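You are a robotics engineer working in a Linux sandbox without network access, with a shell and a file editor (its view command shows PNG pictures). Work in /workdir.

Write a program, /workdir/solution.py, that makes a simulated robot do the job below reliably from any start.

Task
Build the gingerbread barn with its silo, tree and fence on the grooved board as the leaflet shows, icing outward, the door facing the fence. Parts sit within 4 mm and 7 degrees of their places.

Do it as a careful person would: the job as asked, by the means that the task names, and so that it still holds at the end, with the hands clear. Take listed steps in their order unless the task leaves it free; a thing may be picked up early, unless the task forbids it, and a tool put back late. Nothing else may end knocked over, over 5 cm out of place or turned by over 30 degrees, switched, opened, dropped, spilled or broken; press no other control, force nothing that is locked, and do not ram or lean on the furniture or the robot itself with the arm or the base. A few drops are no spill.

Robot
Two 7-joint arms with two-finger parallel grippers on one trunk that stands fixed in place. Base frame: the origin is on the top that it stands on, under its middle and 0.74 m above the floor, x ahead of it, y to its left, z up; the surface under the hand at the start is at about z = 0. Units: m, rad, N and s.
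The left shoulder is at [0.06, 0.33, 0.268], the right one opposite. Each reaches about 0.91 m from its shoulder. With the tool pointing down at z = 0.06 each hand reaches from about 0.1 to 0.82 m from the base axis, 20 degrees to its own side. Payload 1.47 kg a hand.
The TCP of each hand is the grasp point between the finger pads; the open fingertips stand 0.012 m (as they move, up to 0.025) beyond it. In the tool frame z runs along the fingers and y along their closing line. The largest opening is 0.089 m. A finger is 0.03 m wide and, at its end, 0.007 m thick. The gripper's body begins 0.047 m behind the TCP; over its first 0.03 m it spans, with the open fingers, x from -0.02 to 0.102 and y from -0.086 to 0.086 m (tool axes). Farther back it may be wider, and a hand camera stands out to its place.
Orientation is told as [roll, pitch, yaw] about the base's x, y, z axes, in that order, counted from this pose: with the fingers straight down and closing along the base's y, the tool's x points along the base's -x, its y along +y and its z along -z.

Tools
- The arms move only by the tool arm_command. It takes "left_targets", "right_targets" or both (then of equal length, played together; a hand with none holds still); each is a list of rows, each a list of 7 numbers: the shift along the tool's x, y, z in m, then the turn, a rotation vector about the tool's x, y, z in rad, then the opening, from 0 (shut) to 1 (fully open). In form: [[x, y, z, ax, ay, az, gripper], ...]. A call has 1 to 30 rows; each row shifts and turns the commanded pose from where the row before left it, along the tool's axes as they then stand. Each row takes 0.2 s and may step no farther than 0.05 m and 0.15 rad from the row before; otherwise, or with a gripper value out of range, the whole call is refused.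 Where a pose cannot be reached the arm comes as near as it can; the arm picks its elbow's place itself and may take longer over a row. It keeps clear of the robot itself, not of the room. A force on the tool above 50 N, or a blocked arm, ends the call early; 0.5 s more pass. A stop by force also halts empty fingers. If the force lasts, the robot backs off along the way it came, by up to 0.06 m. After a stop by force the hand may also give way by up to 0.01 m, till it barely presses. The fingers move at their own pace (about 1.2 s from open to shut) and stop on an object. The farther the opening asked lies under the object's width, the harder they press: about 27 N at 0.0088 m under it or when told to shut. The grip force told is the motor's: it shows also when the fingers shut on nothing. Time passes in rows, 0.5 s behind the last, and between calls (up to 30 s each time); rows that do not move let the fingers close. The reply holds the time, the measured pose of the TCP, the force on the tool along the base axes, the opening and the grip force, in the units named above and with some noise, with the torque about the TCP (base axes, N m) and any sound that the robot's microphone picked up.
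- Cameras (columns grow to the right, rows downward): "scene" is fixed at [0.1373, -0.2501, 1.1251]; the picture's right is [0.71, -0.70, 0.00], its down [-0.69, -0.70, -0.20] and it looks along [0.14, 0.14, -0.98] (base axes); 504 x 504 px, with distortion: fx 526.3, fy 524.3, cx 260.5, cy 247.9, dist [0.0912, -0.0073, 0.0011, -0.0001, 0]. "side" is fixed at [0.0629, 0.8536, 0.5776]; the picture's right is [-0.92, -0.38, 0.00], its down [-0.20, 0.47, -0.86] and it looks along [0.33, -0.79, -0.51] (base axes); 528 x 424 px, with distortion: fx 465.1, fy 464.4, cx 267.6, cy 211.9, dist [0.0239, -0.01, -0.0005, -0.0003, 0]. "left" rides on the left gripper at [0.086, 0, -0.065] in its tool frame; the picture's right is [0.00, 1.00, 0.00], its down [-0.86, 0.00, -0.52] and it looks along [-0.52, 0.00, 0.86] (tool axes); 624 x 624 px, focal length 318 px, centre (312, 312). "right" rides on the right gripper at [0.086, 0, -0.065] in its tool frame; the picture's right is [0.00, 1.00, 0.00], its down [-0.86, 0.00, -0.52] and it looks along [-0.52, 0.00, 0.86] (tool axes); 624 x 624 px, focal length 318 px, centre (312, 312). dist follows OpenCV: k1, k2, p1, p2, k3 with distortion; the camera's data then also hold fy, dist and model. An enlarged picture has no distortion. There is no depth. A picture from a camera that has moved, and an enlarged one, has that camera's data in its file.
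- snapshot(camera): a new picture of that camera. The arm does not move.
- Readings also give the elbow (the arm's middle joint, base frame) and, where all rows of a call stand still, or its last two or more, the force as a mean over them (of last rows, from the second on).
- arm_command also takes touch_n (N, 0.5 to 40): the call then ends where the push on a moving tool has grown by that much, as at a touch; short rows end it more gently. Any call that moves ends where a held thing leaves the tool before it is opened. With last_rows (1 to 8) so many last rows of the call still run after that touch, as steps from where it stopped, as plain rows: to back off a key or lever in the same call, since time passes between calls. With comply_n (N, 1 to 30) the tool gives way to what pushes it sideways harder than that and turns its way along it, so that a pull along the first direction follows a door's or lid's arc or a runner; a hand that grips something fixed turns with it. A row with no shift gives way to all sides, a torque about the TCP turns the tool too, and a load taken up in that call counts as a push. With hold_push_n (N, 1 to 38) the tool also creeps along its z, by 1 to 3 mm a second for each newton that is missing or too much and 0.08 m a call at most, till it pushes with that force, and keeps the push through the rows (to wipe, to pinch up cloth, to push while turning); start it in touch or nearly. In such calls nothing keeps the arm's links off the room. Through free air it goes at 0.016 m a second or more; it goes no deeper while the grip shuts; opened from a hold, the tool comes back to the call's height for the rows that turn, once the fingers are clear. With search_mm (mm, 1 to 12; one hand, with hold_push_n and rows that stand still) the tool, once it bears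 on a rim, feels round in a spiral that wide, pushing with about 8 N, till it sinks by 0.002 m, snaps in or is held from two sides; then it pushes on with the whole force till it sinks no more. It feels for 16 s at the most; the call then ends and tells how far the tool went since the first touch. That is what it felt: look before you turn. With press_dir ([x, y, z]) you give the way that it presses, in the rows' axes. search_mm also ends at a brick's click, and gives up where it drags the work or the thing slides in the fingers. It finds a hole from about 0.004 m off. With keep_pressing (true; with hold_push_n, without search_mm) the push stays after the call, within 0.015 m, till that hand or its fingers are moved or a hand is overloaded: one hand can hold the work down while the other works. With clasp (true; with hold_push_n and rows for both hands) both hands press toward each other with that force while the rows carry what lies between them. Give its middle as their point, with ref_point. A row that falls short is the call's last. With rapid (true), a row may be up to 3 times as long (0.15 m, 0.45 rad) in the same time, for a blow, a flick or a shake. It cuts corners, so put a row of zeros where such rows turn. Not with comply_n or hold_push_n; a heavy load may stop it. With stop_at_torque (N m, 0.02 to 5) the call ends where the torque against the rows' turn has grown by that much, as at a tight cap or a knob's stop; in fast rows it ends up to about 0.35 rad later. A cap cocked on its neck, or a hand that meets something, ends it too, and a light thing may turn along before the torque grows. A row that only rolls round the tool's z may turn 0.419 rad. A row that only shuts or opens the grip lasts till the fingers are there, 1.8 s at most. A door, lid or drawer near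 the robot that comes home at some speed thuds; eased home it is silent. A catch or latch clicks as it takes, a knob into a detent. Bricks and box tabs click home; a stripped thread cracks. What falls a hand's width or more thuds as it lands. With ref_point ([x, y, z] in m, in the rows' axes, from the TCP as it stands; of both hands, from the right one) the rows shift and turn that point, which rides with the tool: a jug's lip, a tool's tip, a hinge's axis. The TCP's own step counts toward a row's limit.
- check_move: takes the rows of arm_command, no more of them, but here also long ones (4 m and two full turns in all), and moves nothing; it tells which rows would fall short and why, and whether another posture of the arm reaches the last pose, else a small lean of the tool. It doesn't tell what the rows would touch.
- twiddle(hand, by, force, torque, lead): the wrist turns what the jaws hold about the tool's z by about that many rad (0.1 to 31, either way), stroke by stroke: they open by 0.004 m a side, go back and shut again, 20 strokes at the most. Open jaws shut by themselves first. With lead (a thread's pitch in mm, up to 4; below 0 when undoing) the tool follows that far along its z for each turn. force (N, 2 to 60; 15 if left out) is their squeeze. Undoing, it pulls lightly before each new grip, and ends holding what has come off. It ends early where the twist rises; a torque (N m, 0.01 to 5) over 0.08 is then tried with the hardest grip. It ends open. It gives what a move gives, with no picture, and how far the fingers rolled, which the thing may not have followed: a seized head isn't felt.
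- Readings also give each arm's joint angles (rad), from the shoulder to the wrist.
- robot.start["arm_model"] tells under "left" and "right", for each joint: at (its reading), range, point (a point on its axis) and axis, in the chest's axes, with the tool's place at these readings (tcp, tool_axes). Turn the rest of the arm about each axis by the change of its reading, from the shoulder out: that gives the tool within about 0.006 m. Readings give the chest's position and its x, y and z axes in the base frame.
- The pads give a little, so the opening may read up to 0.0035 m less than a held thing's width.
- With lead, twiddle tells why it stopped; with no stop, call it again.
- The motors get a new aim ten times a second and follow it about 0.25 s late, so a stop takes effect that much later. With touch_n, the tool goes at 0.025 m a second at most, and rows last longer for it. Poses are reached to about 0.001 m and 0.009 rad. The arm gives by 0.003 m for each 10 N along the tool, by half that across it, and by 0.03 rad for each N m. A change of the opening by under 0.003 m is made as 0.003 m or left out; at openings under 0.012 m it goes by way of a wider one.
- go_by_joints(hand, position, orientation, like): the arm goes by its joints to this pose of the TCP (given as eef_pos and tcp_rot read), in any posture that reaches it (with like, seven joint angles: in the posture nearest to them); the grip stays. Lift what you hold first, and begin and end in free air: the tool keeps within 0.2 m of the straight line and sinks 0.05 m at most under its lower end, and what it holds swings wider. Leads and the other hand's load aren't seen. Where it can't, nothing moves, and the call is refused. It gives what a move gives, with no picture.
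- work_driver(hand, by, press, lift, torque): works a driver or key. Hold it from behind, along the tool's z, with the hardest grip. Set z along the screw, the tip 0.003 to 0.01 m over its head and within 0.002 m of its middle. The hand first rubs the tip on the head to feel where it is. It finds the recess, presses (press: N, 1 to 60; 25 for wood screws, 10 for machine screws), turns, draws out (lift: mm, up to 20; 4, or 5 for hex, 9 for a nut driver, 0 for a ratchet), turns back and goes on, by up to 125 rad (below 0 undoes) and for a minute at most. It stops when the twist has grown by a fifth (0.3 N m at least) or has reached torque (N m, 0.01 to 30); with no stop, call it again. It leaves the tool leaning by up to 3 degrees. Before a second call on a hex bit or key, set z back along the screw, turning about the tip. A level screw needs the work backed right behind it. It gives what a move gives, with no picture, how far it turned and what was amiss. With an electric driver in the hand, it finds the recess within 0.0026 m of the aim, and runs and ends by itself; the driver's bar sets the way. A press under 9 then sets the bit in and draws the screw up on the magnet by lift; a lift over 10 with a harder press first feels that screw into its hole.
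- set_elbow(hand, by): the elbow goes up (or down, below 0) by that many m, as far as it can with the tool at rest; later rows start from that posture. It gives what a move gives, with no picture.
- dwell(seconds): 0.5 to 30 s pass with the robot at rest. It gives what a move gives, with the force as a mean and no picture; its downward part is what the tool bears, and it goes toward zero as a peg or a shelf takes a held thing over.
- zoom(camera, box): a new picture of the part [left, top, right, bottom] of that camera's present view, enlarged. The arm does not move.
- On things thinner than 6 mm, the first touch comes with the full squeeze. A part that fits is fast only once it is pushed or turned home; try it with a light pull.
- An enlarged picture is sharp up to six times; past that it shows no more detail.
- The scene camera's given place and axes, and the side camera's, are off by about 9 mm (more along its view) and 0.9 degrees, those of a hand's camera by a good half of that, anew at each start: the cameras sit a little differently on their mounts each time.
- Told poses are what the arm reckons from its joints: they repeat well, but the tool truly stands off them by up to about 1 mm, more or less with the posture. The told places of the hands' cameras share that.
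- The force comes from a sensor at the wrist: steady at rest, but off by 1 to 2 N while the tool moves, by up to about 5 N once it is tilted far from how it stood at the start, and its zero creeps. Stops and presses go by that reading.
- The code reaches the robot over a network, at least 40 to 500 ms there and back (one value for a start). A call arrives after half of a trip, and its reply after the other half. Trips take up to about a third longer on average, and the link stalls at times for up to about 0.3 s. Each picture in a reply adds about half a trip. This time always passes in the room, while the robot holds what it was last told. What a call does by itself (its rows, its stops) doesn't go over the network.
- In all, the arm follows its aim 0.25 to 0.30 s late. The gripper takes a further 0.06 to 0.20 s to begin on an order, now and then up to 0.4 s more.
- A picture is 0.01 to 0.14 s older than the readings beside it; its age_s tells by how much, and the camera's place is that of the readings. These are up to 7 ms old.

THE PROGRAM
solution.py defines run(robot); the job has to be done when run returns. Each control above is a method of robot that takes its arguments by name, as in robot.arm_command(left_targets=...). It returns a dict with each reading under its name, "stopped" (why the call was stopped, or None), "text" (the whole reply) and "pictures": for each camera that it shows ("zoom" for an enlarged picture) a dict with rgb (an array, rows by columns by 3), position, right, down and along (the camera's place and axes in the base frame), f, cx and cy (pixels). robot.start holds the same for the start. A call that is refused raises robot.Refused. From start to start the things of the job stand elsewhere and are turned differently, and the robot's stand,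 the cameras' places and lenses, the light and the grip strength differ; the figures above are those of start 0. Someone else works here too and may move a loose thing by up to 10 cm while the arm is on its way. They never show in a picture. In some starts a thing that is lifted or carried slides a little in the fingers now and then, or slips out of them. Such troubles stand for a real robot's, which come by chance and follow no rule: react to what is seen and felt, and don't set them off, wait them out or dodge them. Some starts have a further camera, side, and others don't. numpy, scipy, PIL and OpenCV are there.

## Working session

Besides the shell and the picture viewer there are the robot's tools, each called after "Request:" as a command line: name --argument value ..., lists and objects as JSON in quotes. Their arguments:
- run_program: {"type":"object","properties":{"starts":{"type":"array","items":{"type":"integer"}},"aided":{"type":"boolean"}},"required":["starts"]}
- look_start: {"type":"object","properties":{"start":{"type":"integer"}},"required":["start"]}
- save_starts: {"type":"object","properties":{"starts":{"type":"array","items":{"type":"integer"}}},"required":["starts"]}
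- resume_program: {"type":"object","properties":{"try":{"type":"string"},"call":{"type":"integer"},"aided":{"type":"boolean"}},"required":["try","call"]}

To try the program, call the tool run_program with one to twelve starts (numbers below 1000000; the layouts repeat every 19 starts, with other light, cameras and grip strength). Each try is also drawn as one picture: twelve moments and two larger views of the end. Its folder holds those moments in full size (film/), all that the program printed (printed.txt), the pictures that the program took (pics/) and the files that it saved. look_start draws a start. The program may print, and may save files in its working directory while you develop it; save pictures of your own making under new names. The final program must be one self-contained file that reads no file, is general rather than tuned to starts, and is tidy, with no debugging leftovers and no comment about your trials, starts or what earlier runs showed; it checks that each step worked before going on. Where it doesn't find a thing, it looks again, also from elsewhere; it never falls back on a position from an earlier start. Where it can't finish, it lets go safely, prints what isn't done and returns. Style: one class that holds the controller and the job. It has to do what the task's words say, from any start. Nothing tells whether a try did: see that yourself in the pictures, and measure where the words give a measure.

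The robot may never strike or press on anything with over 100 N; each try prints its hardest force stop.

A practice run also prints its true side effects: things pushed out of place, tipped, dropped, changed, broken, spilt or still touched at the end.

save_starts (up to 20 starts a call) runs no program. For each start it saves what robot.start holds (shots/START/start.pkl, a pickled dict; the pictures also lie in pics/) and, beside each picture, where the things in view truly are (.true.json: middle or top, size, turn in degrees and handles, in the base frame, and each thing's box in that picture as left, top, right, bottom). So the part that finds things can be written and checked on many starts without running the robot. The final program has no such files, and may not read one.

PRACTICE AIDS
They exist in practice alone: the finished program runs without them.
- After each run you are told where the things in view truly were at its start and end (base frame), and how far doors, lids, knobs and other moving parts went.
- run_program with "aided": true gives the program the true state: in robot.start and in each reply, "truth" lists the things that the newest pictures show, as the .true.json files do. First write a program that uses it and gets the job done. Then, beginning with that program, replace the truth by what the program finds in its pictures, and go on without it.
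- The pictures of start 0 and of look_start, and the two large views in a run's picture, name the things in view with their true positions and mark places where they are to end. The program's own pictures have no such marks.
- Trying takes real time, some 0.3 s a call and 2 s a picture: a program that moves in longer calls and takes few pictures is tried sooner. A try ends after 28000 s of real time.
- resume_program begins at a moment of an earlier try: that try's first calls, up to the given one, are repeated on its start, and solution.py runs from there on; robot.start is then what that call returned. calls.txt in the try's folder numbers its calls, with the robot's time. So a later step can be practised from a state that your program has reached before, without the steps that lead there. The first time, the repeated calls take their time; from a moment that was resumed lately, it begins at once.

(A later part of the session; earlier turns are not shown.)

```bash
cd /workdir && wc -l dev/main.py && sed -n 1,420p dev/main.py
```

```text
1484 dev/main.py
"""Builds the gingerbread barn with its silo, tree and fence on the grooved board."""
from collections import Counter
from itertools import product
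from types import SimpleNamespace

import cv2
import numpy as np
from numpy.linalg import inv, norm
from scipy.ndimage import binary_dilation, binary_opening, grey_closing, maximum_filter1d
from scipy.spatial.transform import Rotation

MM = 0.001
DEG = np.pi / 180
UP = np.array([0.0, 0.0, 1.0])
HANDS = ("left", "right")
TOOL_DOWN = np.diag([-1.0, 1.0, -1.0, 1.0])
FULL_OPENING = 0.0889
CLEAR_HEIGHT, FLYING_HEIGHT = 0.145, 0.43
SIDES = {"left": 1, "right": -1}
MAP_ORIGIN, MAP_SIZE, MAP_CELL = np.array([-0.2, -0.9]), (100, 180), 0.01
CELLS = np.moveaxis(np.indices(MAP_SIZE), 0, 2) * MAP_CELL + MAP_ORIGIN
LOOKOUTS = ((-55, 0.30, 55), (-68, 0.36, 325), (-45, 0.44, 215), (-10, 0.42, 180), (25, 0.40, 215), (30, 0.28, 325),
            (84, 0.36, 180))
MAST = np.array([-0.08, 0])
WOOD = np.array([0.175, 0.32])

# The kit, in mm. Places are in the board's frame: x to the right, y to the back.
FLOOR = 8
BARN = (-38, 24)
GABLE_OFFSET, WALL_OFFSET = 47.25, 41.75
SILO_PLACE, TREE_PLACE, FENCE_PLACE = (74.1, 46), (76.3, -40.2), (-38, -72.3)
PEAK, PITCH = 98, 40 * DEG
RACK_FLOOR, RACK_SLOTS = 6, (-52, 0, 52)
SETBACKS = 10
ORDER = ("gable", "window gable", "door gable", "wall", "roof", "stick", "silo", "dome", "fence", "tree")
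PLATES = ("gable", "wall", "tree")
HOLDERS = {"gable": "rack", "wall": "rack", "tree": "rack", "fence": "rack", "stick": "rest"}
COVERS = {"gable": "roof", "wall": "roof", "silo": "dome"}
EDGE_GRIPS = {"wall": ((0, 33, 0), (0, 23, 0), (5, 28, 90)), "fence": ((0, 29, 0), (0, 9, 0), (5, 19, 90)),
              "tree": ((0, 32, 0),), "gable": ((28, 32, 70),)}
ICING = {"door gable": ("icing", (-25, -5, 14), (25, 0, 56)), "window gable": ("green", (-18, -5, 34), (18, 0, 70)),
         "wall": ("icing", (-33, -5, 23), (33, 0, 50)), "fence": ("icing", (-33, -5, 12), (33, 5, 38)),
         "roof": ("icing", (-35, -60, 6), (35, 60, 8)), "silo": ("icing", (-20, -20, 15), (20, 20, 82))}
KIT = ("board", "rack", "rack", "rest", "stick", "gable", "gable", "wall", "wall", "tree", "fence", "dome", "roof", "roof",
       "silo")


def unit(vectors):
    return vectors / np.maximum(norm(vectors, axis=-1, keepdims=True), 1e-12)


def ramp(value, zero, one):
    return np.clip((value - zero) / (one - zero), 0, 1)


def wrap(angle):
    return (angle + np.pi) % (2 * np.pi) - np.pi


def frame(place=(0, 0, 0), turn=(0, 0, 0)):
    """A 4 x 4 pose from a place and a rotation vector."""
    pose = np.eye(4)
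    pose[:3, :3] = cv2.Rodrigues(np.array(turn, float))[0]
    pose[:3, 3] = place
    return pose


def spot(x=0, y=0, z=0, yaw=0, pitch=0):
    """A pose from a place in mm, a turn about z and then one about the new y."""
    return frame(np.array([x, y, z]) * MM, yaw * UP) @ frame(turn=(0, pitch, 0))


def turn_of(pose):
    return Rotation.from_matrix(pose[:3, :3]).as_rotvec()


def apply(pose, points):
    return np.asarray(points) @ pose[:3, :3].T + pose[:3, 3]


def heading(pose):
    return np.arctan2(-pose[0, 1], pose[1, 1])


def circle(radius, z, middle=(0, 0), corners=24):
    angles = np.arange(corners) * 2 * np.pi / corners
    return np.c_[middle[0] + radius * np.cos(angles), middle[1] + radius * np.sin(angles), np.full(corners, z)]


def block(x0, x1, y0, y1, z0, z1):
    return [[(x0, y0, z), (x1, y0, z), (x1, y1, z), (x0, y1, z)] for z in (z0, z1)]


def biscuit(outline):
    return [[(x, y, z) for x, z in outline] for y in (-3.5, 3.5)]


def turned(profile):
    return [(circle(*low), circle(*high)) for low, high in zip(profile, profile[1:])]


def kerb(middle, inner, outer):
    (x, y), (a, b), (c, d) = middle, inner, outer
    return [block(x + x0, x + x1, y + y0, y + y1, FLOOR, 20)
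            for x0, x1, y0, y1 in ((-c, c, b, d), (-c, c, -d, -b), (-c, -a, -b, b), (a, c, -b, b))]


def make_shape(solids, paints, bevel=0.0, spacing=2.0):
    """A union of convex solids, each given by its two end faces in mm, with points along its edges."""
    paints = [paints] * len(solids) if isinstance(paints, str) else paints
    planes, samples, corners, facets = [], [], [], []
    for ends, paint in zip(solids, paints):
        low, high = np.array(ends, float) * MM
        count = len(low)
        cap = np.cross(low[1] - low[0], low[2] - low[1])
        normals = unit(np.vstack([np.cross(np.roll(low, -1, 0) - low, high - low), cap, cap]))
        anchors = np.vstack([low, low[0], high[0]])
        normals *= np.sign(((anchors - (low + high).mean(0) / 2) * normals).sum(1))[:, None]
        planes.append(np.c_[normals, -(normals * anchors).sum(1)])
        corners += [low, high]
        for i in range(count):
            j = (i + 1) % count
            facets += [((low[i], low[j], high[j]), normals[i]), ((low[i], high[j], high[i]), normals[i]),
                       ((low[0], low[i], low[j]), normals[count]), ((high[0], high[i], high[j]), normals[count + 1])]
            for a, b, face, side in ((low[i], low[j], count, i), (high[i], high[j], count + 1, i),
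                                     (low[j], high[j], i, j)):
                steps = max(1, int(norm(b - a) / (spacing * MM)))
                samples += [(a + (k + 0.5) / steps * (b - a), unit(b - a), normals[face], normals[side], paint)
                            for k in range(steps)]
    shape = SimpleNamespace(planes=np.vstack(planes), starts=np.cumsum([0] + [len(p) for p in planes[:-1]]),
                            corners=np.vstack(corners), bevel=bevel * MM, paint=paints[0])
    points, along, first, second, paint = (np.array(column) for column in zip(*samples))
    exposed = np.minimum(gap(shape, points + 5e-4 * first - 2e-4 * second),
                         gap(shape, points + 5e-4 * second - 2e-4 * first)) > -1e-5
    keep = exposed | ((first * second).sum(1) > 0.7) | ((paint == "red") & (gap(shape, points + 5e-4 * second) > 1e-4))
    shape.points, shape.along, shape.paints = points[keep], along[keep], paint[keep]
    shape.first, shape.second = first[keep], second[keep]
    shape.skin = np.vstack([shape.points, shape.corners])
    shape.middle = (shape.corners.min(0) + shape.corners.max(0)) / 2
    shape.radius = norm(shape.corners - shape.middle, axis=1).max()
    shape.solids = [np.vstack(ends) * MM for ends in solids]
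    patches, normals = scatter(*map(np.array, zip(*facets)), 400)
    bare = gap(shape, patches + 0.001 * normals) > 0
    shape.patches, shape.normals = patches[bare], normals[bare]
    dots, normals = scatter(*map(np.array, zip(*facets)), 4000)
    inland = (gap(shape, dots + 0.001 * normals) > 0) & (gap(shape, dots - 0.003 * normals) < -0.0025)
    shape.dots, shape.dot_normals = dots[inland], normals[inland]
    return shape


def scatter(triangles, normals, count):
    """Points spread evenly over triangles, with their normals."""
    areas = np.cumsum(norm(np.cross(*np.diff(triangles, axis=1).transpose(1, 0, 2)), axis=1))
    index = np.arange(count) + 0.5
    chosen = np.searchsorted(areas, index / count * areas[-1])
    a, b = np.sqrt(index * 0.7548777 % 1), index * 0.5698403 % 1
    return np.einsum("ij,ijk->ik", np.c_[1 - a, a * (1 - b), a * b], triangles[chosen]), normals[chosen]


def resting(shape, attitude):
    """The pose in which a shape, turned like this, lies on z = 0 with its middle over the origin."""
    middle = apply(attitude, shape.middle)
    return frame((-middle[0], -middle[1], -apply(attitude, shape.corners)[:, 2].min())) @ attitude


def gap(shape, points):
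    """How far each point lies outside the shape; below zero inside."""
    depths = points @ shape.planes[:, :3].T + shape.planes[:, 3]
    return np.maximum.reduceat(depths, shape.starts, axis=1).min(1)


def blocked(shape, points, eye, slack=3e-4):
    """Whether the shape cuts the line from each point to the eye."""
    near = points @ shape.planes[:, :3].T + shape.planes[:, 3] + slack
    fall = near - (shape.planes[:, :3] @ eye + shape.planes[:, 3] + slack)
    fall[np.abs(fall) < 1e-12] = 1e-12
    cut = near / fall
    enter = np.maximum.reduceat(np.where(fall > 0, cut, 0), shape.starts, axis=1)
    leave = np.minimum.reduceat(np.where(fall < 0, cut, 1), shape.starts, axis=1)
    return (np.maximum(enter, 0) < np.minimum(leave, 1)).any(1)


def fingertip(opening):
    """How far the fingertips stand beyond the TCP at an opening, both in mm."""
    return 24.7 - (opening / 2 - 9) ** 2 / 99


def hand_shape(opening):
    """The gripper with its camera and wrist in the tool frame, at an opening in mm."""
    half, tip = opening / 2, fingertip(opening)
    knuckle = [(half, tip - 39), (half + 13, tip - 39), (54 + 0.38 * opening, -38 - 0.35 * opening), (40, -95)]
    solids = [[block(-23, 23, -51, 51, -47, 0)[0], block(-38, 38, -51, 51, -160, 0)[0]],
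              block(-57, -30, -15, 15, -125, -80), [circle(55, z, corners=8) for z in (-160, -280)]]
    for s in (-1, 1):
        solids += [block(-15.5, 15.5, s * half, s * (half + 7), tip - 40, tip),
                   block(-9, 9, s * (half + 7), s * (half + 13), tip - 40, tip - 8),
                   [[(x, s * y, z) for y, z in knuckle] for x in (-14, 14)]]
    return solids


def kit_shapes():
    """Every kind of thing in the kit. Plates stand on z = 0 with their iced face toward -y."""
    down, out = np.array([np.cos(PITCH), -np.sin(PITCH)]), np.array([np.sin(PITCH), np.cos(PITCH)])
    eave, shoulder = np.array([0, PEAK]) + 71 * down, (45, PEAK - 45 * np.tan(PITCH))
    gable = [biscuit([(-45, 0), (45, 0), shoulder, (0, PEAK), (-45, shoulder[1])])]
    for piece in ([(45, 38.3), (56.2, 42.3), eave, shoulder],
                  [(56.2, 42.3), eave + 7 * out + 5.5 * down, eave + 7 * out, eave]):
        gable += [biscuit([(s * x, z) for x, z in piece]) for s in (-1, 1)]
    tree = [block(-10, 10, -3.5, 3.5, 0, 17.5), biscuit([(-14.2, 55.6), (14.2, 55.6), (0, 77.6)])]
    tree += [biscuit([(-a, low), (a, low), (b, high), (-b, high)])
             for a, low, b, high in ((27.4, 17.5, 11.5, 37.5), (21.4, 37.5, 6.8, 55.6))]
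    board = [block(-115, 115, -92, 92, 0, FLOOR - 0.6),
             block(BARN[0] - 37.5, BARN[0] + 37.5, BARN[1] - 43, BARN[1] + 43, FLOOR, 20)]
    board += kerb(BARN, (46, 51.5), (49.4, 55)) + kerb(TREE_PLACE, (10.75, 4.25), (14.3, 7.7))
    board += kerb(FENCE_PLACE, (35, 4.25), (38.3, 7.7))
    rims = [(circle(19.5, z, SILO_PLACE), circle(24.3, z, SILO_PLACE)) for z in (FLOOR, 20)]
    board += [[(inner[i - 1], outer[i - 1], outer[i], inner[i]) for inner, outer in rims] for i in range(24)]
    rack = [block(-49.7, 49.7, -68, 68, 0, RACK_FLOOR)]
    rack += [block(-50, 50, y + s * 4.5, y + s * 10.8, RACK_FLOOR, 18) for y in RACK_SLOTS for s in (-1, 1)]
    rest = [block(-18, 18, -40, 40, 0, 5)]
    rest += [block(s * 6.2, s * 18, t * 30, t * 40, 5, 19.2) for s in (-1, 1) for t in (-1, 1)]
    dome = turned([(19.8, 6.8), (20.1, 14), (18.6, 20), (15.5, 25), (10.8, 28.5), (3, 30.2)])
    rings = [turned([(20.3, z - 0.6), (20.3, z + 0.6)])[0] for z in range(20, 81, 12)]
    return {
        "board": make_shape(board, "white"),
        "rack": make_shape(rack, "blue", 0.8),
        "rest": make_shape(rest, "blue", 0.8),
        "gable": make_shape(gable, "biscuit", 0.8),
        "wall": make_shape([block(-42.75, 42.75, -3.5, 3.5, 0, 56.1)], "biscuit", 0.8),
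        "fence": make_shape([block(-34, 34, -3.5, 3.5, 0, 38.1)], "biscuit", 0.8),
        "tree": make_shape(tree, "biscuit", 0.8),
        "roof": make_shape([block(-34.6, 34.6, -59.1, 59.1, 0, 6.7)] + turned([(10, 6.7), (9.6, 19), (6.8, 23.5)]),
                           ["biscuit", "red", "red"], 0.5),
        "stick": make_shape([[circle(6.05, y)[:, [0, 2, 1]] for y in (-55.4, 55.4)]], "white"),
        "silo": make_shape(turned([(19.1, 0), (19.1, 86.3)]) + rings, ["biscuit"] + ["icing"] * len(rings)),
        "dome": make_shape(dome + turned([(9, 0), (9, 6.8)]), "red"),
    }


class Trouble(Exception):
    """A step that did not go as meant."""


class BarnBuilder:
    """Drives both arms, keeps a model of the kit up to date from the cameras, and does the job."""

    def __init__(self, robot):
        self.robot = robot
        self.readings = dict(robot.start)
        chest = np.array(robot.start["chest position"])
        self.shoulder = {h: (chest + robot.start["arm_model"][h]["point"][0])[:2] for h in HANDS}
        self.grip = {h: 1.0 for h in HANDS}
        self.load = {h: None for h in HANDS}
        self.nominal_mount = frame((0.086, 0, -0.065), (0, -31.15 * DEG, 0)) @ frame(turn=90 * DEG * UP)
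        self.mount = {h: self.nominal_mount for h in HANDS}
        self.calibrated = set()
        self.cast = {camera: self.colour_cast(picture) for camera, picture in robot.start["pictures"].items()}
        self.shapes = kit_shapes()
        self.hand_shapes = {}
        self.things = [SimpleNamespace(name=kind, kind=kind, shape=self.shapes[kind], pose=None, base=None, seat=None,
                                       lost=False, read=False, held=None, taken=None, down=None, slide=0, grasp=None,
                                       refusals=0, tried=[])
                       for kind in KIT]
        self.board = self.things[0]
        self.heights = np.zeros(MAP_SIZE)

    # ------------------------------------------------------------------ motion

    def tool(self, hand):
        pose = frame(self.readings[hand + "_eef_pos"])
        pose[:3, :3] = Rotation.from_euler("xyz", self.readings[hand + "_tcp_rot"]).as_matrix()
        return pose @ TOOL_DOWN

    def opening(self, hand):
        return self.readings[hand + "_opening"] / MM

    def hand_model(self, opening):
        """The hand's shape for sight lines, and points on it and on its camera for clearances."""
        key = int(round(opening))
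        if key not in self.hand_shapes:
            shape = make_shape(hand_shape(key), "black", spacing=6)
            camera = make_shape([block(75, 108, -14, 14, -102, -66)], "black", spacing=6)
            shape.skin = np.vstack([shape.skin, camera.skin])
            self.hand_shapes[key] = shape
        return self.hand_shapes[key]

    def rows(self, hand, poses, step=0.04, swing=0.14, start=None):
        """Rows that take the tool from where it stands through the poses."""
        rows, last = [], self.tool(hand) if start is None else start
        for pose in poses:
            shift, turn = pose[:3, 3] - last[:3, 3], turn_of(inv(last) @ pose)
            count = max(1, int(np.ceil(max(norm(shift) / step, norm(turn) / swing))))
            for k in range(count):
                axes = (last @ frame(turn=turn * k / count))[:3, :3]
                rows.append([*map(float, axes.T @ shift / count), *map(float, turn / count), self.grip[hand]])
            last = pose
        return rows

    def send(self, hand, rows, **options):
        """Plays rows; tells why they were stopped, or None."""
        for first in range(0, len(rows), 30):
            reply = self.robot.arm_command(**{hand + "_targets": rows[first:first + 30]}, **options)
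            self.readings.update(reply)
            if reply["stopped"]:
                return reply["stopped"]
        return None

    def still(self, hand, count):
        return [[0.0] * 6 + [self.grip[hand]]] * count

    def move(self, hand, poses, step=0.04, **options):
        """Moves through the poses and comes to rest; raises Trouble unless the last one is reached."""
        for way in (poses, poses[-1:]):
            stopped = self.send(hand, self.rows(hand, way, step) + self.still(hand, 2), **options)
            miss = inv(poses[-1]) @ self.tool(hand)
            if not stopped and norm(miss[:3, 3]) < 0.003 and norm(turn_of(miss)) < 0.03:
                return
            if stopped or norm(miss[:3, 3]) > 0.03:
                break
        raise Trouble(f"the {hand} hand did not arrive ({stopped or 'out of reach'})")

    def set_opening(self, hand, opening):
        self.grip[hand] = float(np.clip(opening * MM / FULL_OPENING, 0, 1))
        self.send(hand, self.still(hand, 1))
        self.send(hand, self.still(hand, 2))

    def azimuth(self, hand, pose):
        x, y = pose[:2, 3] - self.shoulder[hand]
        return np.arctan2(y, x)

    def wrist(self, hand):
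        """The tool's heading against the arm's, counted from the wrist's one end stop to the other."""
        rough = np.pi + self.readings[hand + "_joint angles"][6] * SIDES[hand]
        tool = self.tool(hand)
        return rough + wrap(heading(tool) - self.azimuth(hand, tool) - rough)

    def post(self, hand, azimuth, radius, height, wrist):
        """A pose with the fingers down, by the arm's azimuth and reach and the wrist's angle."""
        return frame((*self.shoulder[hand], height), azimuth * UP) @ frame((radius, 0, 0), wrist * UP) @ TOOL_DOWN

    def post_over(self, hand, pose):
        """Azimuth, radius, height and wrist angle of the high post from which a pose is best come to."""
        wrist_pose = pose @ spot(z=-247)
        azimuth = self.azimuth(hand, wrist_pose)
        radius = np.clip(norm(wrist_pose[:2, 3] - self.shoulder[hand]), 0.3, 0.45)
        return azimuth, radius, FLYING_HEIGHT, np.clip((heading(pose) - azimuth) % (2 * np.pi), 0.2, 2 * np.pi - 0.2)

    def headroom(self, points):
        """How far the lowest of the points stays above whatever stands about besides the kit."""
        cells = np.clip(np.round((points[:, :2] - MAP_ORIGIN) / MAP_CELL), 0, np.array(MAP_SIZE) - 1).astype(int)
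        heights = self.heights[cells[:, 0], cells[:, 1]]
        return np.where(heights > 0, points[:, 2] - heights, 1).min()

    def raised(self, pose, skin):
        """The pose lifted clear of the kit: upward, or back along the tool where it leans away from a near base."""
        rise = max(0, CLEAR_HEIGHT - apply(pose, skin)[:, 2].min())
        outward = min((pose[:2, 3] - base for base in self.shoulder.values()), key=norm)
        leans_away = norm(outward) < 0.24 and pose[:2, 2] @ unit(outward) < -0.15
        return frame(rise * (pose[:3, 2] / pose[2, 2] if leans_away else UP)) @ pose

    def route(self, hand, start, goal, wrist, cargo=None):
        """Poses up, across and down, round the arm's own base and the way that the wrist can turn."""
        skin = self.hand_model(40).skin if cargo is None else np.vstack([self.hand_model(40).skin, cargo])
        ends = [self.raised(pose, skin) for pose in (start, goal)]
        wanted = (heading(goal) - self.azimuth(hand, ends[1])) % (2 * np.pi)
        choices = [w for w in wanted + 2 * np.pi * np.array([-1, 0, 1]) if -0.2 < w < 2 * np.pi + 0.2]
        final = min(choices, key=lambda w: abs(w - wrist))
        first = wrist + wrap(self.azimuth(hand, start) - self.azimuth(hand, ends[0]))
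        yaws = (first + self.azimuth(hand, ends[0]), final + self.azimuth(hand, ends[1]))
        tilts = [frame(turn=-yaw * UP) @ frame(turn=turn_of(pose)) for yaw, pose in zip(yaws, ends)]
        radii = [norm(pose[:2, 3] - self.shoulder[hand]) for pose in ends]
        heights = [pose[2, 3] for pose in ends]
        poses = [ends[0]]
        for t in np.linspace(0, 1, 9)[1:]:
            outward = (1 - t) * ends[0][:2, 3] + t * ends[1][:2, 3] - self.shoulder[hand]
            least = min(0.28, radii[0] + 0.8 * t, radii[1] + 0.8 * (1 - t))
            climb = min(1, 2 * t) if heights[1] > heights[0] else max(0, 2 * t - 1)
            place = np.append(self.shoulder[hand] + unit(outward) * max(norm(outward), least),
                              (1 - climb) * heights[0] + climb * heights[1])
            share = np.clip(t * 1.6 - 0.3, 0, 1) if min(radii) < 0.25 else t
            lean = tilts[0] @ frame(turn=share * turn_of(inv(tilts[0]) @ tilts[1]))
            poses.append(frame(place, (yaws[0] + share * (yaws[1] - yaws[0])) * UP) @ lean)
        rises = np.array([max(0, 0.025 - self.headroom(apply(pose, skin))) for pose in poses])
        rises = maximum_filter1d(rises, 3)
        return [frame(rise * UP) @ pose for rise, pose in zip(rises, poses)] + [goal], final

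    def can_reach(self, hand, poses):
        try:
            reply = self.robot.check_move(**{hand + "_targets": self.rows(hand, poses, 4, 4)})
        except self.robot.Refused:
            return False
        return "fall short" not in reply["text"]

    def cargo(self, hand):
        load = self.load[hand]
        return None if load is None else apply(load.held, load.shape.corners)

    def climb(self, hand):
        """Takes the hand up to where nothing stands in its way."""
        tool = self.tool(hand)
        if tool[2, 3] > FLYING_HEIGHT - 0.02:
            return
        wrist = np.clip(self.wrist(hand), 0.2, 2 * np.pi - 0.2)
        goal = self.post(hand, *self.post_over(hand, tool)[:3], wrist)
        way = self.route(hand, tool, goal, self.wrist(hand), self.cargo(hand))[0]
        if self.can_reach(hand, way):
            return self.move(hand, way)
        self.send(hand, self.rows(hand, [way[0], way[0] @ spot(z=-60)]) + self.still(hand, 2))
        if self.tool(hand)[2, 3] < way[0][2, 3] - 0.02:
            raise Trouble(f"the {hand} hand cannot rise")

    def fly(self, hand, azimuth, radius, height, wrist):
        """Goes by the joints to a high post and comes there with the elbow upright; tells whether it could."""
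        self.climb(hand)
        start = self.azimuth(hand, self.tool(hand))
        for stop in np.linspace(start, azimuth, 2 + int(abs(azimuth - start) / 1.2))[1:]:
            pose = self.post(hand, stop, radius, height, wrist)
            like = [-SIDES[hand] * stop, -0.3, 0, 1.8, 0, 1.3, SIDES[hand] * (wrist - np.pi)]
            try:
                reply = self.robot.go_by_joints(hand=hand, position=pose[:3, 3].tolist(), like=[*map(float, like)],
```

```bash
cd /workdir && sed -n 420,800p dev/main.py
```

```text
                reply = self.robot.go_by_joints(hand=hand, position=pose[:3, 3].tolist(), like=[*map(float, like)],
                                                orientation=[0.0, 0.0, float(heading(pose))])
            except self.robot.Refused as refusal:
                self.note("refused", refusal)
                return False
            self.readings.update(reply)
            if reply["stopped"]:
                raise Trouble(f"the {hand} hand did not arrive ({reply['stopped']})")
        return True

    def way_to(self, hand, goal):
        """A way to the goal that the arm can follow, or None; for a far goal the hand first flies over it."""
        near = abs(self.azimuth(hand, goal) - self.azimuth(hand, self.tool(hand))) < 0.5
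        for flying in (False, True) if near or self.load[hand] else (True,):
            if not flying or self.fly(hand, *self.post_over(hand, goal)):
                way = self.route(hand, self.tool(hand), goal, self.wrist(hand), self.cargo(hand))[0]
                if self.can_reach(hand, way):
                    return way
        return None

    def travel(self, hand, goal):
        way = self.way_to(hand, goal)
        if way is None:
            raise Trouble(f"the {hand} hand finds no way")
        self.move(hand, way)

    def park(self, hand):
        """Swings the arm out to its own side, high above everything."""
        post = SIDES[hand] * 84 * DEG, 0.42, 0.48, np.pi
        if norm(self.tool(hand) - self.post(hand, *post)) > 0.1 and not self.fly(hand, *post):
            raise Trouble(f"the {hand} arm cannot get out of the way")

    def make_room(self, hand):
        self.park(HANDS[1 - HANDS.index(hand)])

    # ------------------------------------------------------------------ seeing

    @staticmethod
    def chroma(rgb):
        """How much redder than green, and how much greener than blue, each pixel is."""
        return -np.diff(np.log(rgb.astype(np.float32) + 8), axis=2)

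    def colour_cast(self, picture):
        """The camera's tint, judged by the wood of the table."""
        tints = self.chroma(cv2.blur(picture["rgb"], (5, 5))).reshape(-1, 2) - WOOD
        return np.median(np.vstack([tints[(np.abs(tints) < (0.1, 0.15)).all(1)], np.zeros((999, 2))]), axis=0)

    def make_view(self, camera, picture, pose):
        """A picture with its camera and with maps of how much each pixel looks like each material."""
        rgb = cv2.GaussianBlur(picture["rgb"].astype(np.float32), (0, 0), 0.8)
        warm, yellow = np.moveaxis(self.chroma(rgb) - self.cast[camera].astype(np.float32), 2, 0)
        maps = {"biscuit": ramp(warm - 0.1 * yellow, 0.2, 0.33) * ramp(warm - 0.5 * yellow, 0.6, 0.4),
                "red": ramp(warm - 0.5 * yellow, 0.4, 0.7),
                "blue": ramp(warm + yellow, -0.1, -0.3),
                "green": ramp(warm, 0.05, -0.1) * ramp(yellow, 0.25, 0.45),
                "icing": ramp(np.hypot(warm, yellow), 0.45, 0.25) * ramp(rgb.min(2), 35, 70),
                "white": rgb.min(2) / 255}
        return SimpleNamespace(pose=pose, f=picture["f"], centre=np.array([picture["cx"], picture["cy"]]) - 0.5,
                               rgb=rgb, warm=warm, yellow=yellow, maps=maps, size=np.array(rgb.shape[1::-1]), hand=None)

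    def project(self, view, points):
        local = (points - view.pose[:3, 3]) @ view.pose[:3, :3]
        return local[..., :2] / np.maximum(local[..., 2:], 1e-3) * view.f + view.centre

    def look(self, hand, points=None, margin=0.012):
        """A picture from a hand's camera, enlarged on the points if there are any."""
        tool = self.tool(hand)
        whole = self.robot.start["pictures"][hand]
        width = whole["rgb"].shape[0]
        side = width
        if points is not None:
            lens = SimpleNamespace(pose=tool @ self.mount[hand], f=whole["f"],
                                   centre=np.array([whole["cx"], whole["cy"]]))
            cloud = np.vstack([points + sign * margin * axis for axis in np.eye(3) for sign in (-1, 1)])
            pixels = np.clip(self.project(lens, cloud), 0, width)
            side = int(np.clip(np.ptp(pixels, axis=0).max(), width / 6, width))
        if side > 0.9 * width:
            picture = self.robot.snapshot(camera=hand)["pictures"][hand]
        else:
            left, top = np.clip((pixels.min(0) + pixels.max(0) - side) / 2, 0, width - side).astype(int).tolist()
            picture = self.robot.zoom(camera=hand, box=[left, top, left + side, top + side])["pictures"]["zoom"]
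        axes = np.c_[picture["right"], picture["down"], picture["along"]] @ self.nominal_mount[:3, :3].T
        tool[:3, :3] = Rotation.from_matrix(axes).as_matrix()
        view = self.make_view(hand, picture, tool @ self.mount[hand])
        view.hand, view.tool, view.fingers = hand, tool, self.hand_model(self.opening(hand))
        return view

    def screens(self, view, thing=None):
        """The shapes, with their poses, that may hide a thing in a view."""
        others = [(t.shape, t.pose) for t in self.things if t is not thing and t.pose is not None]
        return others + ([(view.fingers, view.tool)] if view.hand else [])

    def outline(self, view, thing, pose):
        """The thing's edge points that should show: their paints, places, outward and running directions."""
        shape, eye = thing.shape, apply(inv(pose), view.pose[:3, 3])
        rays = unit(eye - shape.points)
        facing, other = (rays * shape.first).sum(1), (rays * shape.second).sum(1)
        creased = thing.kind == "board"
        chosen = np.flatnonzero((shape.first[:, 2] > 0.9) & (facing > 0) if creased else facing * other < 0)
        points, rays, first, second = shape.points[chosen], rays[chosen], shape.first[chosen], shape.second[chosen]
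        across = unit(np.cross(shape.along[chosen], rays))
        across *= np.sign((across * (second + first * (facing[chosen] * other[chosen] < 0)[:, None])).sum(1))[:, None]
        if creased:
            shown = ~blocked(shape, points + 2e-4 * first, eye, 1e-5)
        else:
            backed = blocked(shape, points + 8e-4 * across - 0.2 * rays, eye)
            ringed = backed & ~blocked(shape, points + 8e-4 * across, eye)
            shown = np.where(shape.paints[chosen] == "icing", ringed, ~backed)
            rounding = ((first + second) * across).sum(1) / (1 + (first * second).sum(1)) - 1
            points = points - shape.bevel * rounding[:, None] * across
        points, across, rays = apply(pose, points), across @ pose[:3, :3].T, rays @ pose[:3, :3].T
        pixels = self.project(view, points)
        shown &= ((pixels > 3) & (pixels < view.size - 4)).all(1)
        for screen, place in self.screens(view, thing):
            sight = apply(place, screen.middle) - points
            near = shown & (norm(np.cross(sight, rays), axis=1) < screen.radius + 0.003)
            if near.any():
                behind = 0.3 * (screen.paint == shape.paint)
                for side in (-1e-3, 1e-3):
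                    probe = points[near] + side * across[near] - behind * rays[near]
                    shown[near] &= ~blocked(screen, apply(inv(place), probe), apply(inv(place), view.pose[:3, 3]))
        chosen = chosen[shown]
        return shape.paints[chosen], points[shown], across[shown], shape.along[chosen] @ pose[:3, :3].T

    def measure(self, view, thing, pose, reach):
        """For each outline point: place, outward direction, offset of the edge seen there, and trust in it."""
        paints, points, across, along = self.outline(view, thing, pose)
        if len(points) == 0:
            return points, across, np.zeros(0), np.zeros(0)
        pixels = self.project(view, points)
        tangent = unit(self.project(view, points + 1e-4 * along) - pixels)
        normal = tangent[:, ::-1] * (-1, 1)
        scale = ((self.project(view, points + 1e-4 * across) - pixels) * normal).sum(1) / 1e-4
        normal, scale = normal * np.sign(scale)[:, None], np.maximum(np.abs(scale), 1)
        half = int(np.clip(reach * np.median(scale), 3, 90)) + 4
        steps = np.arange(-half, half + 1)
        line = pixels[:, None] + steps[None, :, None] * normal[:, None]
        grids = [(line + k * tangent[:, None]).astype(np.float32) for k in (-1.5, 0, 1.5)]

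        def profile(image):
            return sum(cv2.remap(image, g, None, cv2.INTER_LINEAR, borderMode=cv2.BORDER_REPLICATE) for g in grids) / 3

        colours = profile(view.rgb)
        slope = norm(colours[:, 4:-2] - colours[:, 2:-4], axis=2)
        likeness = sum(profile(view.maps[p]) * (paints == p)[:, None] for p in set(paints))
        drop = np.clip(likeness[:, :-6] - likeness[:, 6:], 0, 1)
        crest = np.zeros(slope.shape, bool)
        crest[:, 1:-1] = (slope[:, 1:-1] >= slope[:, :-2]) & (slope[:, 1:-1] > slope[:, 2:])
        merit = crest * np.sqrt(slope * drop) * np.exp(-0.5 * (steps[3:-3] / np.maximum(reach * scale, 2)[:, None]) ** 2)
        row, best = np.arange(len(points)), np.clip(merit.argmax(1), 1, slope.shape[1] - 2)
        before, top, after = slope[row, best - 1], slope[row, best], slope[row, best + 1]
        fine = np.clip(0.5 * (before - after) / np.minimum(before - 2 * top + after, -1e-6), -1, 1)
        trust = crest[row, best] * ramp(drop[row, best], 0.05, 0.3) * ramp(top, 4, 20)
        return points, across, (steps[3:-3][best] + fine) / scale, trust

    @staticmethod
    def levers(points, across, pose):
        """How far each edge point goes outward as a frame shifts along and turns about its own axes."""
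        return np.c_[across @ pose[:3, :3], np.cross(points - pose[:3, 3], across) @ pose[:3, :3]]

    @staticmethod
    def solve(levers, offsets, trust, reach, spread, so_far):
        """The robust least-squares step, held toward the first guess as tightly as the spread says."""
        step, hold = np.zeros(len(spread)), np.asarray(spread, float) ** -2
        for _ in range(8):
            weights = trust / (1 + ((offsets - levers @ step) / (0.4 * reach)) ** 2) ** 2 / 5e-4 ** 2
            step = np.linalg.solve(levers.T @ (levers * weights[:, None]) + np.diag(hold),
                                   levers.T @ (weights * offsets) - hold * so_far)
        return step

    def fit(self, views, thing, pose, spread, reach=0.006, pivot=None, squash=0.0):
        """Fits the thing's outline to the pictures; gives its pose and the share of the outline that agrees.

        The spread tells how far the pivot may shift and turn, and how much the thing may be squashed along its y.
        """
        pivot = pose if pivot is None else pivot
        inside, total = inv(pivot) @ pose, np.append(np.zeros(6), squash)
        for span in np.geomspace(max(reach, 0.002), 0.001, 7):
            now = pivot @ frame(total[:3], total[3:6])
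            squashed = now @ np.diag([1, 1 + np.clip(total[6], -0.3, 0.3), 1, 1]) @ inside
            found = [self.measure(view, thing, squashed, span) for view in views]
            points, across, offsets, trust = (np.concatenate(column) for column in zip(*found))
            levers = np.c_[self.levers(points, across, now), (across @ now[:3, 1]) * apply(inv(now), points)[:, 1]]
            step = self.solve(levers, offsets, trust, span, spread, total)
            total += step
        slack = max(6e-4, 0.8 * norm(pose[:3, 3] - views[0].pose[:3, 3]) / views[0].f)
        agree = (trust > 0.3) & (np.abs(offsets - levers @ step) < slack)
        return pivot @ frame(total[:3], total[3:6]) @ inside, agree.sum() / max(len(agree), 25)

    def in_sight(self, views, thing):
        """Whether enough of a thing's outline should show to judge it by."""
        return sum(len(self.outline(view, thing, thing.pose)[1]) for view in views) > 40

    def visit(self, hand, points, stands, distance):
        """Takes a picture of the points from the first stand that is free; a stand is heading, bearing and slant."""
        for yaw, bearing, slant in stands:
            eye = points.mean(0) + distance * apply(spot(yaw=bearing, pitch=slant), UP)
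            pose = spot(yaw=yaw, pitch=-max(0, slant - 30 * DEG)) @ TOOL_DOWN
            pose[:3, 3] = eye - pose[:3, :3] @ self.mount[hand][:3, 3]
            skin = apply(pose, self.hand_model(89).skin)
            free = self.strain(hand, pose) < 50 and self.headroom(skin) > 0.02 and skin[:, 2].min() > CLEAR_HEIGHT - 0.01
            way = self.way_to(hand, pose) if free else None
            if way:
                self.move(hand, way)
                return self.look(hand, points, 0.025)
        return None

    def close_ups(self, points, bearings, distance=0.27):
        """Slanted pictures of the points from about these bearings, by the hand that has the easier way."""
        for hand in sorted(HANDS, key=lambda h: abs(norm(points.mean(0)[:2] - self.shoulder[h]) - 0.4)):
            self.make_room(hand)
            self.grip[hand] = 1.0
            views = [self.visit(hand, points, [(bearing + (180 + turn) * DEG, bearing + aside * DEG, slant * DEG)
                                               for slant in (36, 24, 48) for aside in (0, 30, -30, 55, -55)
                                               for turn in (aside, aside + 40, aside - 40)], distance)
                     for bearing in bearings]
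            views = [view for view in views if view]
            if len(views) > 1:
                break
        return views

    def calibrate(self, hand):
        """Finds how the camera sits on the hand, from pictures of the board from all round."""
        self.make_room(hand)
        base, views = self.azimuth(hand, self.board.pose), []
        plan = [(40, 50, 0.32), (100, -40, 0.40), (160, 60, 0.33), (205, -70, 0.39), (260, 40, 0.38), (320, -60, 0.33)]
        for wrist, aside, distance in plan if self.wrist(hand) < np.pi else plan[::-1]:
            stands = [(base + wrist * DEG, base + (wrist + 180 + turn) * DEG, slant * DEG)
                      for slant in (28, 15) for turn in (aside, -aside, 0)]
            views.append(self.visit(hand, apply(self.board.pose, self.board.shape.solids[0]), stands, distance))
        views = [view for view in views if view]
        if len(views) < 3:
            raise Trouble(f"the {hand} camera cannot get round the board")
        self.adjust_mount(hand, views)

    def adjust_mount(self, hand, views):
        """Fits the camera's mount and the board's pose to all the pictures together."""
        board = self.board
        first_pose, first_mount, total = frame(-board.pose[2, 3] * UP) @ board.pose, self.mount[hand], np.zeros(12)
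        spread = [0.02, 0.02, 0.0003, 1e-4, 1e-4, 0.1] + [0.006] * 3 + [0.012] * 3
        for span in np.geomspace(0.016, 0.001, 14):
            pose, levers, offsets, trusts = first_pose @ frame(total[:3], total[3:6]), [], [], []
            for view in views:
                view.pose = view.tool @ first_mount @ frame(total[6:9], total[9:])
                points, across, offset, trust = self.measure(view, board, pose, span)
                levers.append(np.c_[self.levers(points, across, pose), -self.levers(points, across, view.pose)])
                offsets.append(offset)
                trusts.append(trust)
            offsets, trusts = np.concatenate(offsets), np.concatenate(trusts)
            total += self.solve(np.vstack(levers), offsets, 0.2 * trusts, span, spread, total)
        agreement = np.mean((trusts > 0.3) & (np.abs(offsets) < 6e-4))
        self.note("calibrated", hand, len(views), agreement, total)
        if agreement < 0.5:
            raise Trouble(f"the {hand} camera's pictures of the board do not agree")
        self.mount[hand] = first_mount @ frame(total[6:9], total[9:])
        self.calibrated.add(hand)
        self.shift(board, first_pose @ frame(total[:3], total[3:6]))

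    def note(self, *words):
        pass

    # ------------------------------------------------------------------ finding

    def silhouettes(self, view, placed):
        """A mask of the pixels that the shapes cover; placed lists shapes with their poses."""
        mask = np.zeros(view.warm.shape, np.uint8)
        for shape, pose in placed:
            for solid in shape.solids:
                points = apply(pose, solid)
                if ((points - view.pose[:3, 3]) @ view.pose[:3, 2]).min() > 0.005:
                    cv2.fillConvexPoly(mask, cv2.convexHull(self.project(view, points).round().astype(np.int32)), 1)
        return mask

    def pixel_values(self, view, image, points):
        """The image's value where each point shows; zero outside the picture."""
        pixels = np.clip(np.round(self.project(view, points)), -1, view.size).astype(int)
        return np.pad(image, (0, 1))[pixels[..., 1], pixels[..., 0]]

    def evidence(self, view, thing):
        """From -1 to 1 for each pixel: whether it shows the thing's material, where nothing else explains that."""
        paint, width = thing.shape.paint, 1 + 2 * int(np.ceil(0.003 * view.f / view.pose[2, 3]))
        regions = {"biscuit": np.maximum.reduce([ramp(view.warm - 0.6 * view.yellow, 0.03, 0.07), view.maps["biscuit"],
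                                                 view.maps["green"] * (thing.kind != "silo")]),
                   "white": ramp(view.maps["white"], 0.25, 0.4) * ramp(np.hypot(view.warm, view.yellow), 0.25, 0.15),
                   "red": view.maps["red"], "blue": view.maps["blue"]}
        likeness = cv2.morphologyEx(regions[paint].astype(np.float32), cv2.MORPH_CLOSE, np.ones((width, width)))
        excuse = regions[{"rack": "biscuit", "rest": "white"}[thing.kind]] if paint == "blue" else 0
        known = self.silhouettes(view, [s for s in self.screens(view, thing) if s[0].paint in (paint, "red", "black")])
        return np.where(cv2.dilate(known, np.ones((width, width))), 0, likeness - (1 - likeness) * (1 - excuse))

    def gather(self, views, maps, shape, poses):
        """How much evidence the shape's silhouette covers at each pose; a view that is blocked counts little."""
        axes = poses[:, :3, :3].transpose(0, 2, 1)
        points, normals = shape.patches @ axes + poses[:, None, :3, 3], shape.normals @ axes
        gathered = 0
        for view, evidence in zip(views, maps):
            facing = np.maximum(normals @ unit(view.pose[:3, 3] - points.mean(1))[..., None], 0)[..., 0]
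            gathered += np.maximum((facing * self.pixel_values(view, evidence, points)).mean(1), -0.1 * facing.mean(1))
        return gathered

    def guesses(self, views, maps, shape, heights, attitudes):
        """Poses of a shape round about the places where the evidence for it is thickest."""
        cells = CELLS[norm(CELLS - MAST, axis=2) > (0.2 if shape.paint == "blue" else 0)]
        places = np.vstack([np.c_[cells, np.full(len(cells), height)] for height in heights])
        hits = sum(np.maximum(self.pixel_values(view, image, places), -0.3) for view, image in zip(views, maps))
        places = places[hits >= min(0.4 * hits.max(), hits.max())]
        places = places[::1 + len(places) * len(attitudes) // 4000]
        return [frame(place) @ attitude @ frame(-shape.middle) for place in places for attitude in attitudes]

    def hunt(self, views, maps, shape, poses, sway):
        """Jiggles the likeliest of the poses toward more evidence; gives those that end with the most, the best first."""
        poses, seeds = [poses[i] for i in np.argsort(-self.gather(views, maps, shape, np.array(poses)))], []
        while poses and len(seeds) < 8:
            seeds.append(poses[0])
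            poses = [pose for pose in poses if norm(pose[:3] - seeds[-1][:3], axis=0) @ (1, 1, 1, 25) > 1]
        seeds, random = np.array(seeds), np.random.default_rng(0)
        for scale in np.geomspace(1, 0.08, 16):
            steps = random.normal(size=(len(seeds), 24, 6)) * sway * scale
            steps[:, 0] = 0
            tries = np.array([[frame(middle + step[:3], step[3:]) @ frame(-middle) @ seed for step in row]
                              for seed, middle, row in zip(seeds, seeds[:, :3] @ np.append(shape.middle, 1), steps)])
            scores = self.gather(views, maps, shape, tries.reshape(-1, 4, 4)).reshape(len(seeds), -1)
            seeds, best = tries[np.arange(len(seeds)), scores.argmax(1)], scores.max(1)
        self.note("hunted", best.max())
        return [seeds[i] for i in np.argsort(-best) if best[i] > max(0.05, 0.6 * best.max())]

    def clearest(self, views, maps, shape, pose, count):
        """The hands' views in which a shape at this pose shows best."""
        merits = [bool(view.hand) * self.gather([view], [image], shape, pose[None])[0]
                  * view.f / norm(view.pose[:3, 3] - pose[:3, 3]) for view, image in zip(views, maps)]
        return [views[i] for i in np.argsort(merits)[::-1][:count]]

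    def find(self, views, thing):
        """Looks for a thing that stands upright on the table or in its holder; tells whether its outline was found."""
        shape, maps = thing.shape, [self.evidence(view, thing) for view in views]
        if thing.kind in HOLDERS:
            candidates = [(self.where(home), home.base) for home in self.stations(thing)[::2]]
        else:
            poses = self.guesses(views, maps, shape, [shape.middle[2]], [spot(yaw=k * 30 * DEG) for k in range(6)])
            poses = self.hunt(views, maps, shape, poses, [0.008, 0.008, 0, 0, 0, 0.25])[:3]
            candidates = [(pose @ spot(yaw=turn), None) for pose in poses for turn in (0, np.pi)[:1 + (thing is self.board)]]
        best, spread = 0.5 if thing.lost and thing.kind in HOLDERS else 0.2, [0.01, 0.01, 0.0003, 0.02 if thing.kind in PLATES else 0.002, 0.002, 0.1, 1e-4]
        for pose, base in candidates:
            chosen = self.clearest(views, maps, shape, pose, 1 if thing is self.board else 2)
            pose, support = self.fit(chosen, thing, pose, spread, 0.004 if base else 0.012)
            self.note("found", thing.name, support, pose[:3, 3], heading(pose) / DEG)
            if support > best:
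                best, thing.pose, thing.base = support, pose, base
        return thing.pose is not None

    def track_down(self, views, part):
        """Looks for a part that may lie anywhere and any way up, and checks it from near by."""
        shape, sway = part.shape, [0.008] * 3 + [0.3] * 3
        attitudes = [spot(yaw=yaw * DEG) @ frame(turn=(roll * DEG, 0, 0)) @ spot(pitch=pitch * DEG)
                     for yaw in range(0, 180, 45) for roll in range(-90, 90, 45) for pitch in range(0, 360, 60)]
        maps = [self.evidence(view, part) for view in views]
        poses = self.guesses(views, maps, shape, (0.006, 0.022, 0.04, 0.06, 0.085, 0.11), attitudes)
        middles = []
        for pose in self.hunt(views, maps, shape, poses, sway):
            middle = apply(pose, shape.middle)
            if len(middles) == 2 or any(norm(middle - other) < 0.04 for other in middles):
                continue
            middles.append(middle)
            near = self.close_ups(middle + circle(0.6 * shape.radius + 0.01, 0), np.array([60, 180, 300]) * DEG)
            both = near + self.clearest(views, maps, shape, pose, 3)
            poses = [frame(middle + 0.01 * step) @ attitude @ frame(-shape.middle)
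                     for step in np.vstack([np.eye(3), -np.eye(3)]) for attitude in attitudes]
            poses = self.hunt(both, [self.evidence(view, part) for view in both], shape, poses + [pose], sway)
            fits = [self.fit(near, part, pose, [0.005] * 3 + [0.15] * 3 + [1e-4], 0.008, frame(middle))
                    for pose in poses if near]
            fits = [found for found in fits if apply(found[0], shape.corners)[:, 2].min() > -0.004]
            pose, support = max(fits, key=lambda found: found[1], default=(None, 0))
            self.note("tracked", part.name, len(near), [round(found[1], 2) for found in fits], middle)
            if support > 0.45:
                part.pose, part.base = pose, None
                self.read_icing(near, part)
                if part.kind in ("stick", "silo", "dome"):
                    axis, mark = ((0, 1, 0), 2) if part.kind == "stick" else (UP, 0)
                    spins = [part.pose @ frame(turn=np.multiply(axis, angle * DEG)) for angle in range(360)]
                    part.pose = max(spins, key=lambda spun: spun[2, mark])
                self.note("lies", part.name, apply(part.pose, shape.middle), part.pose[2, :3])
```

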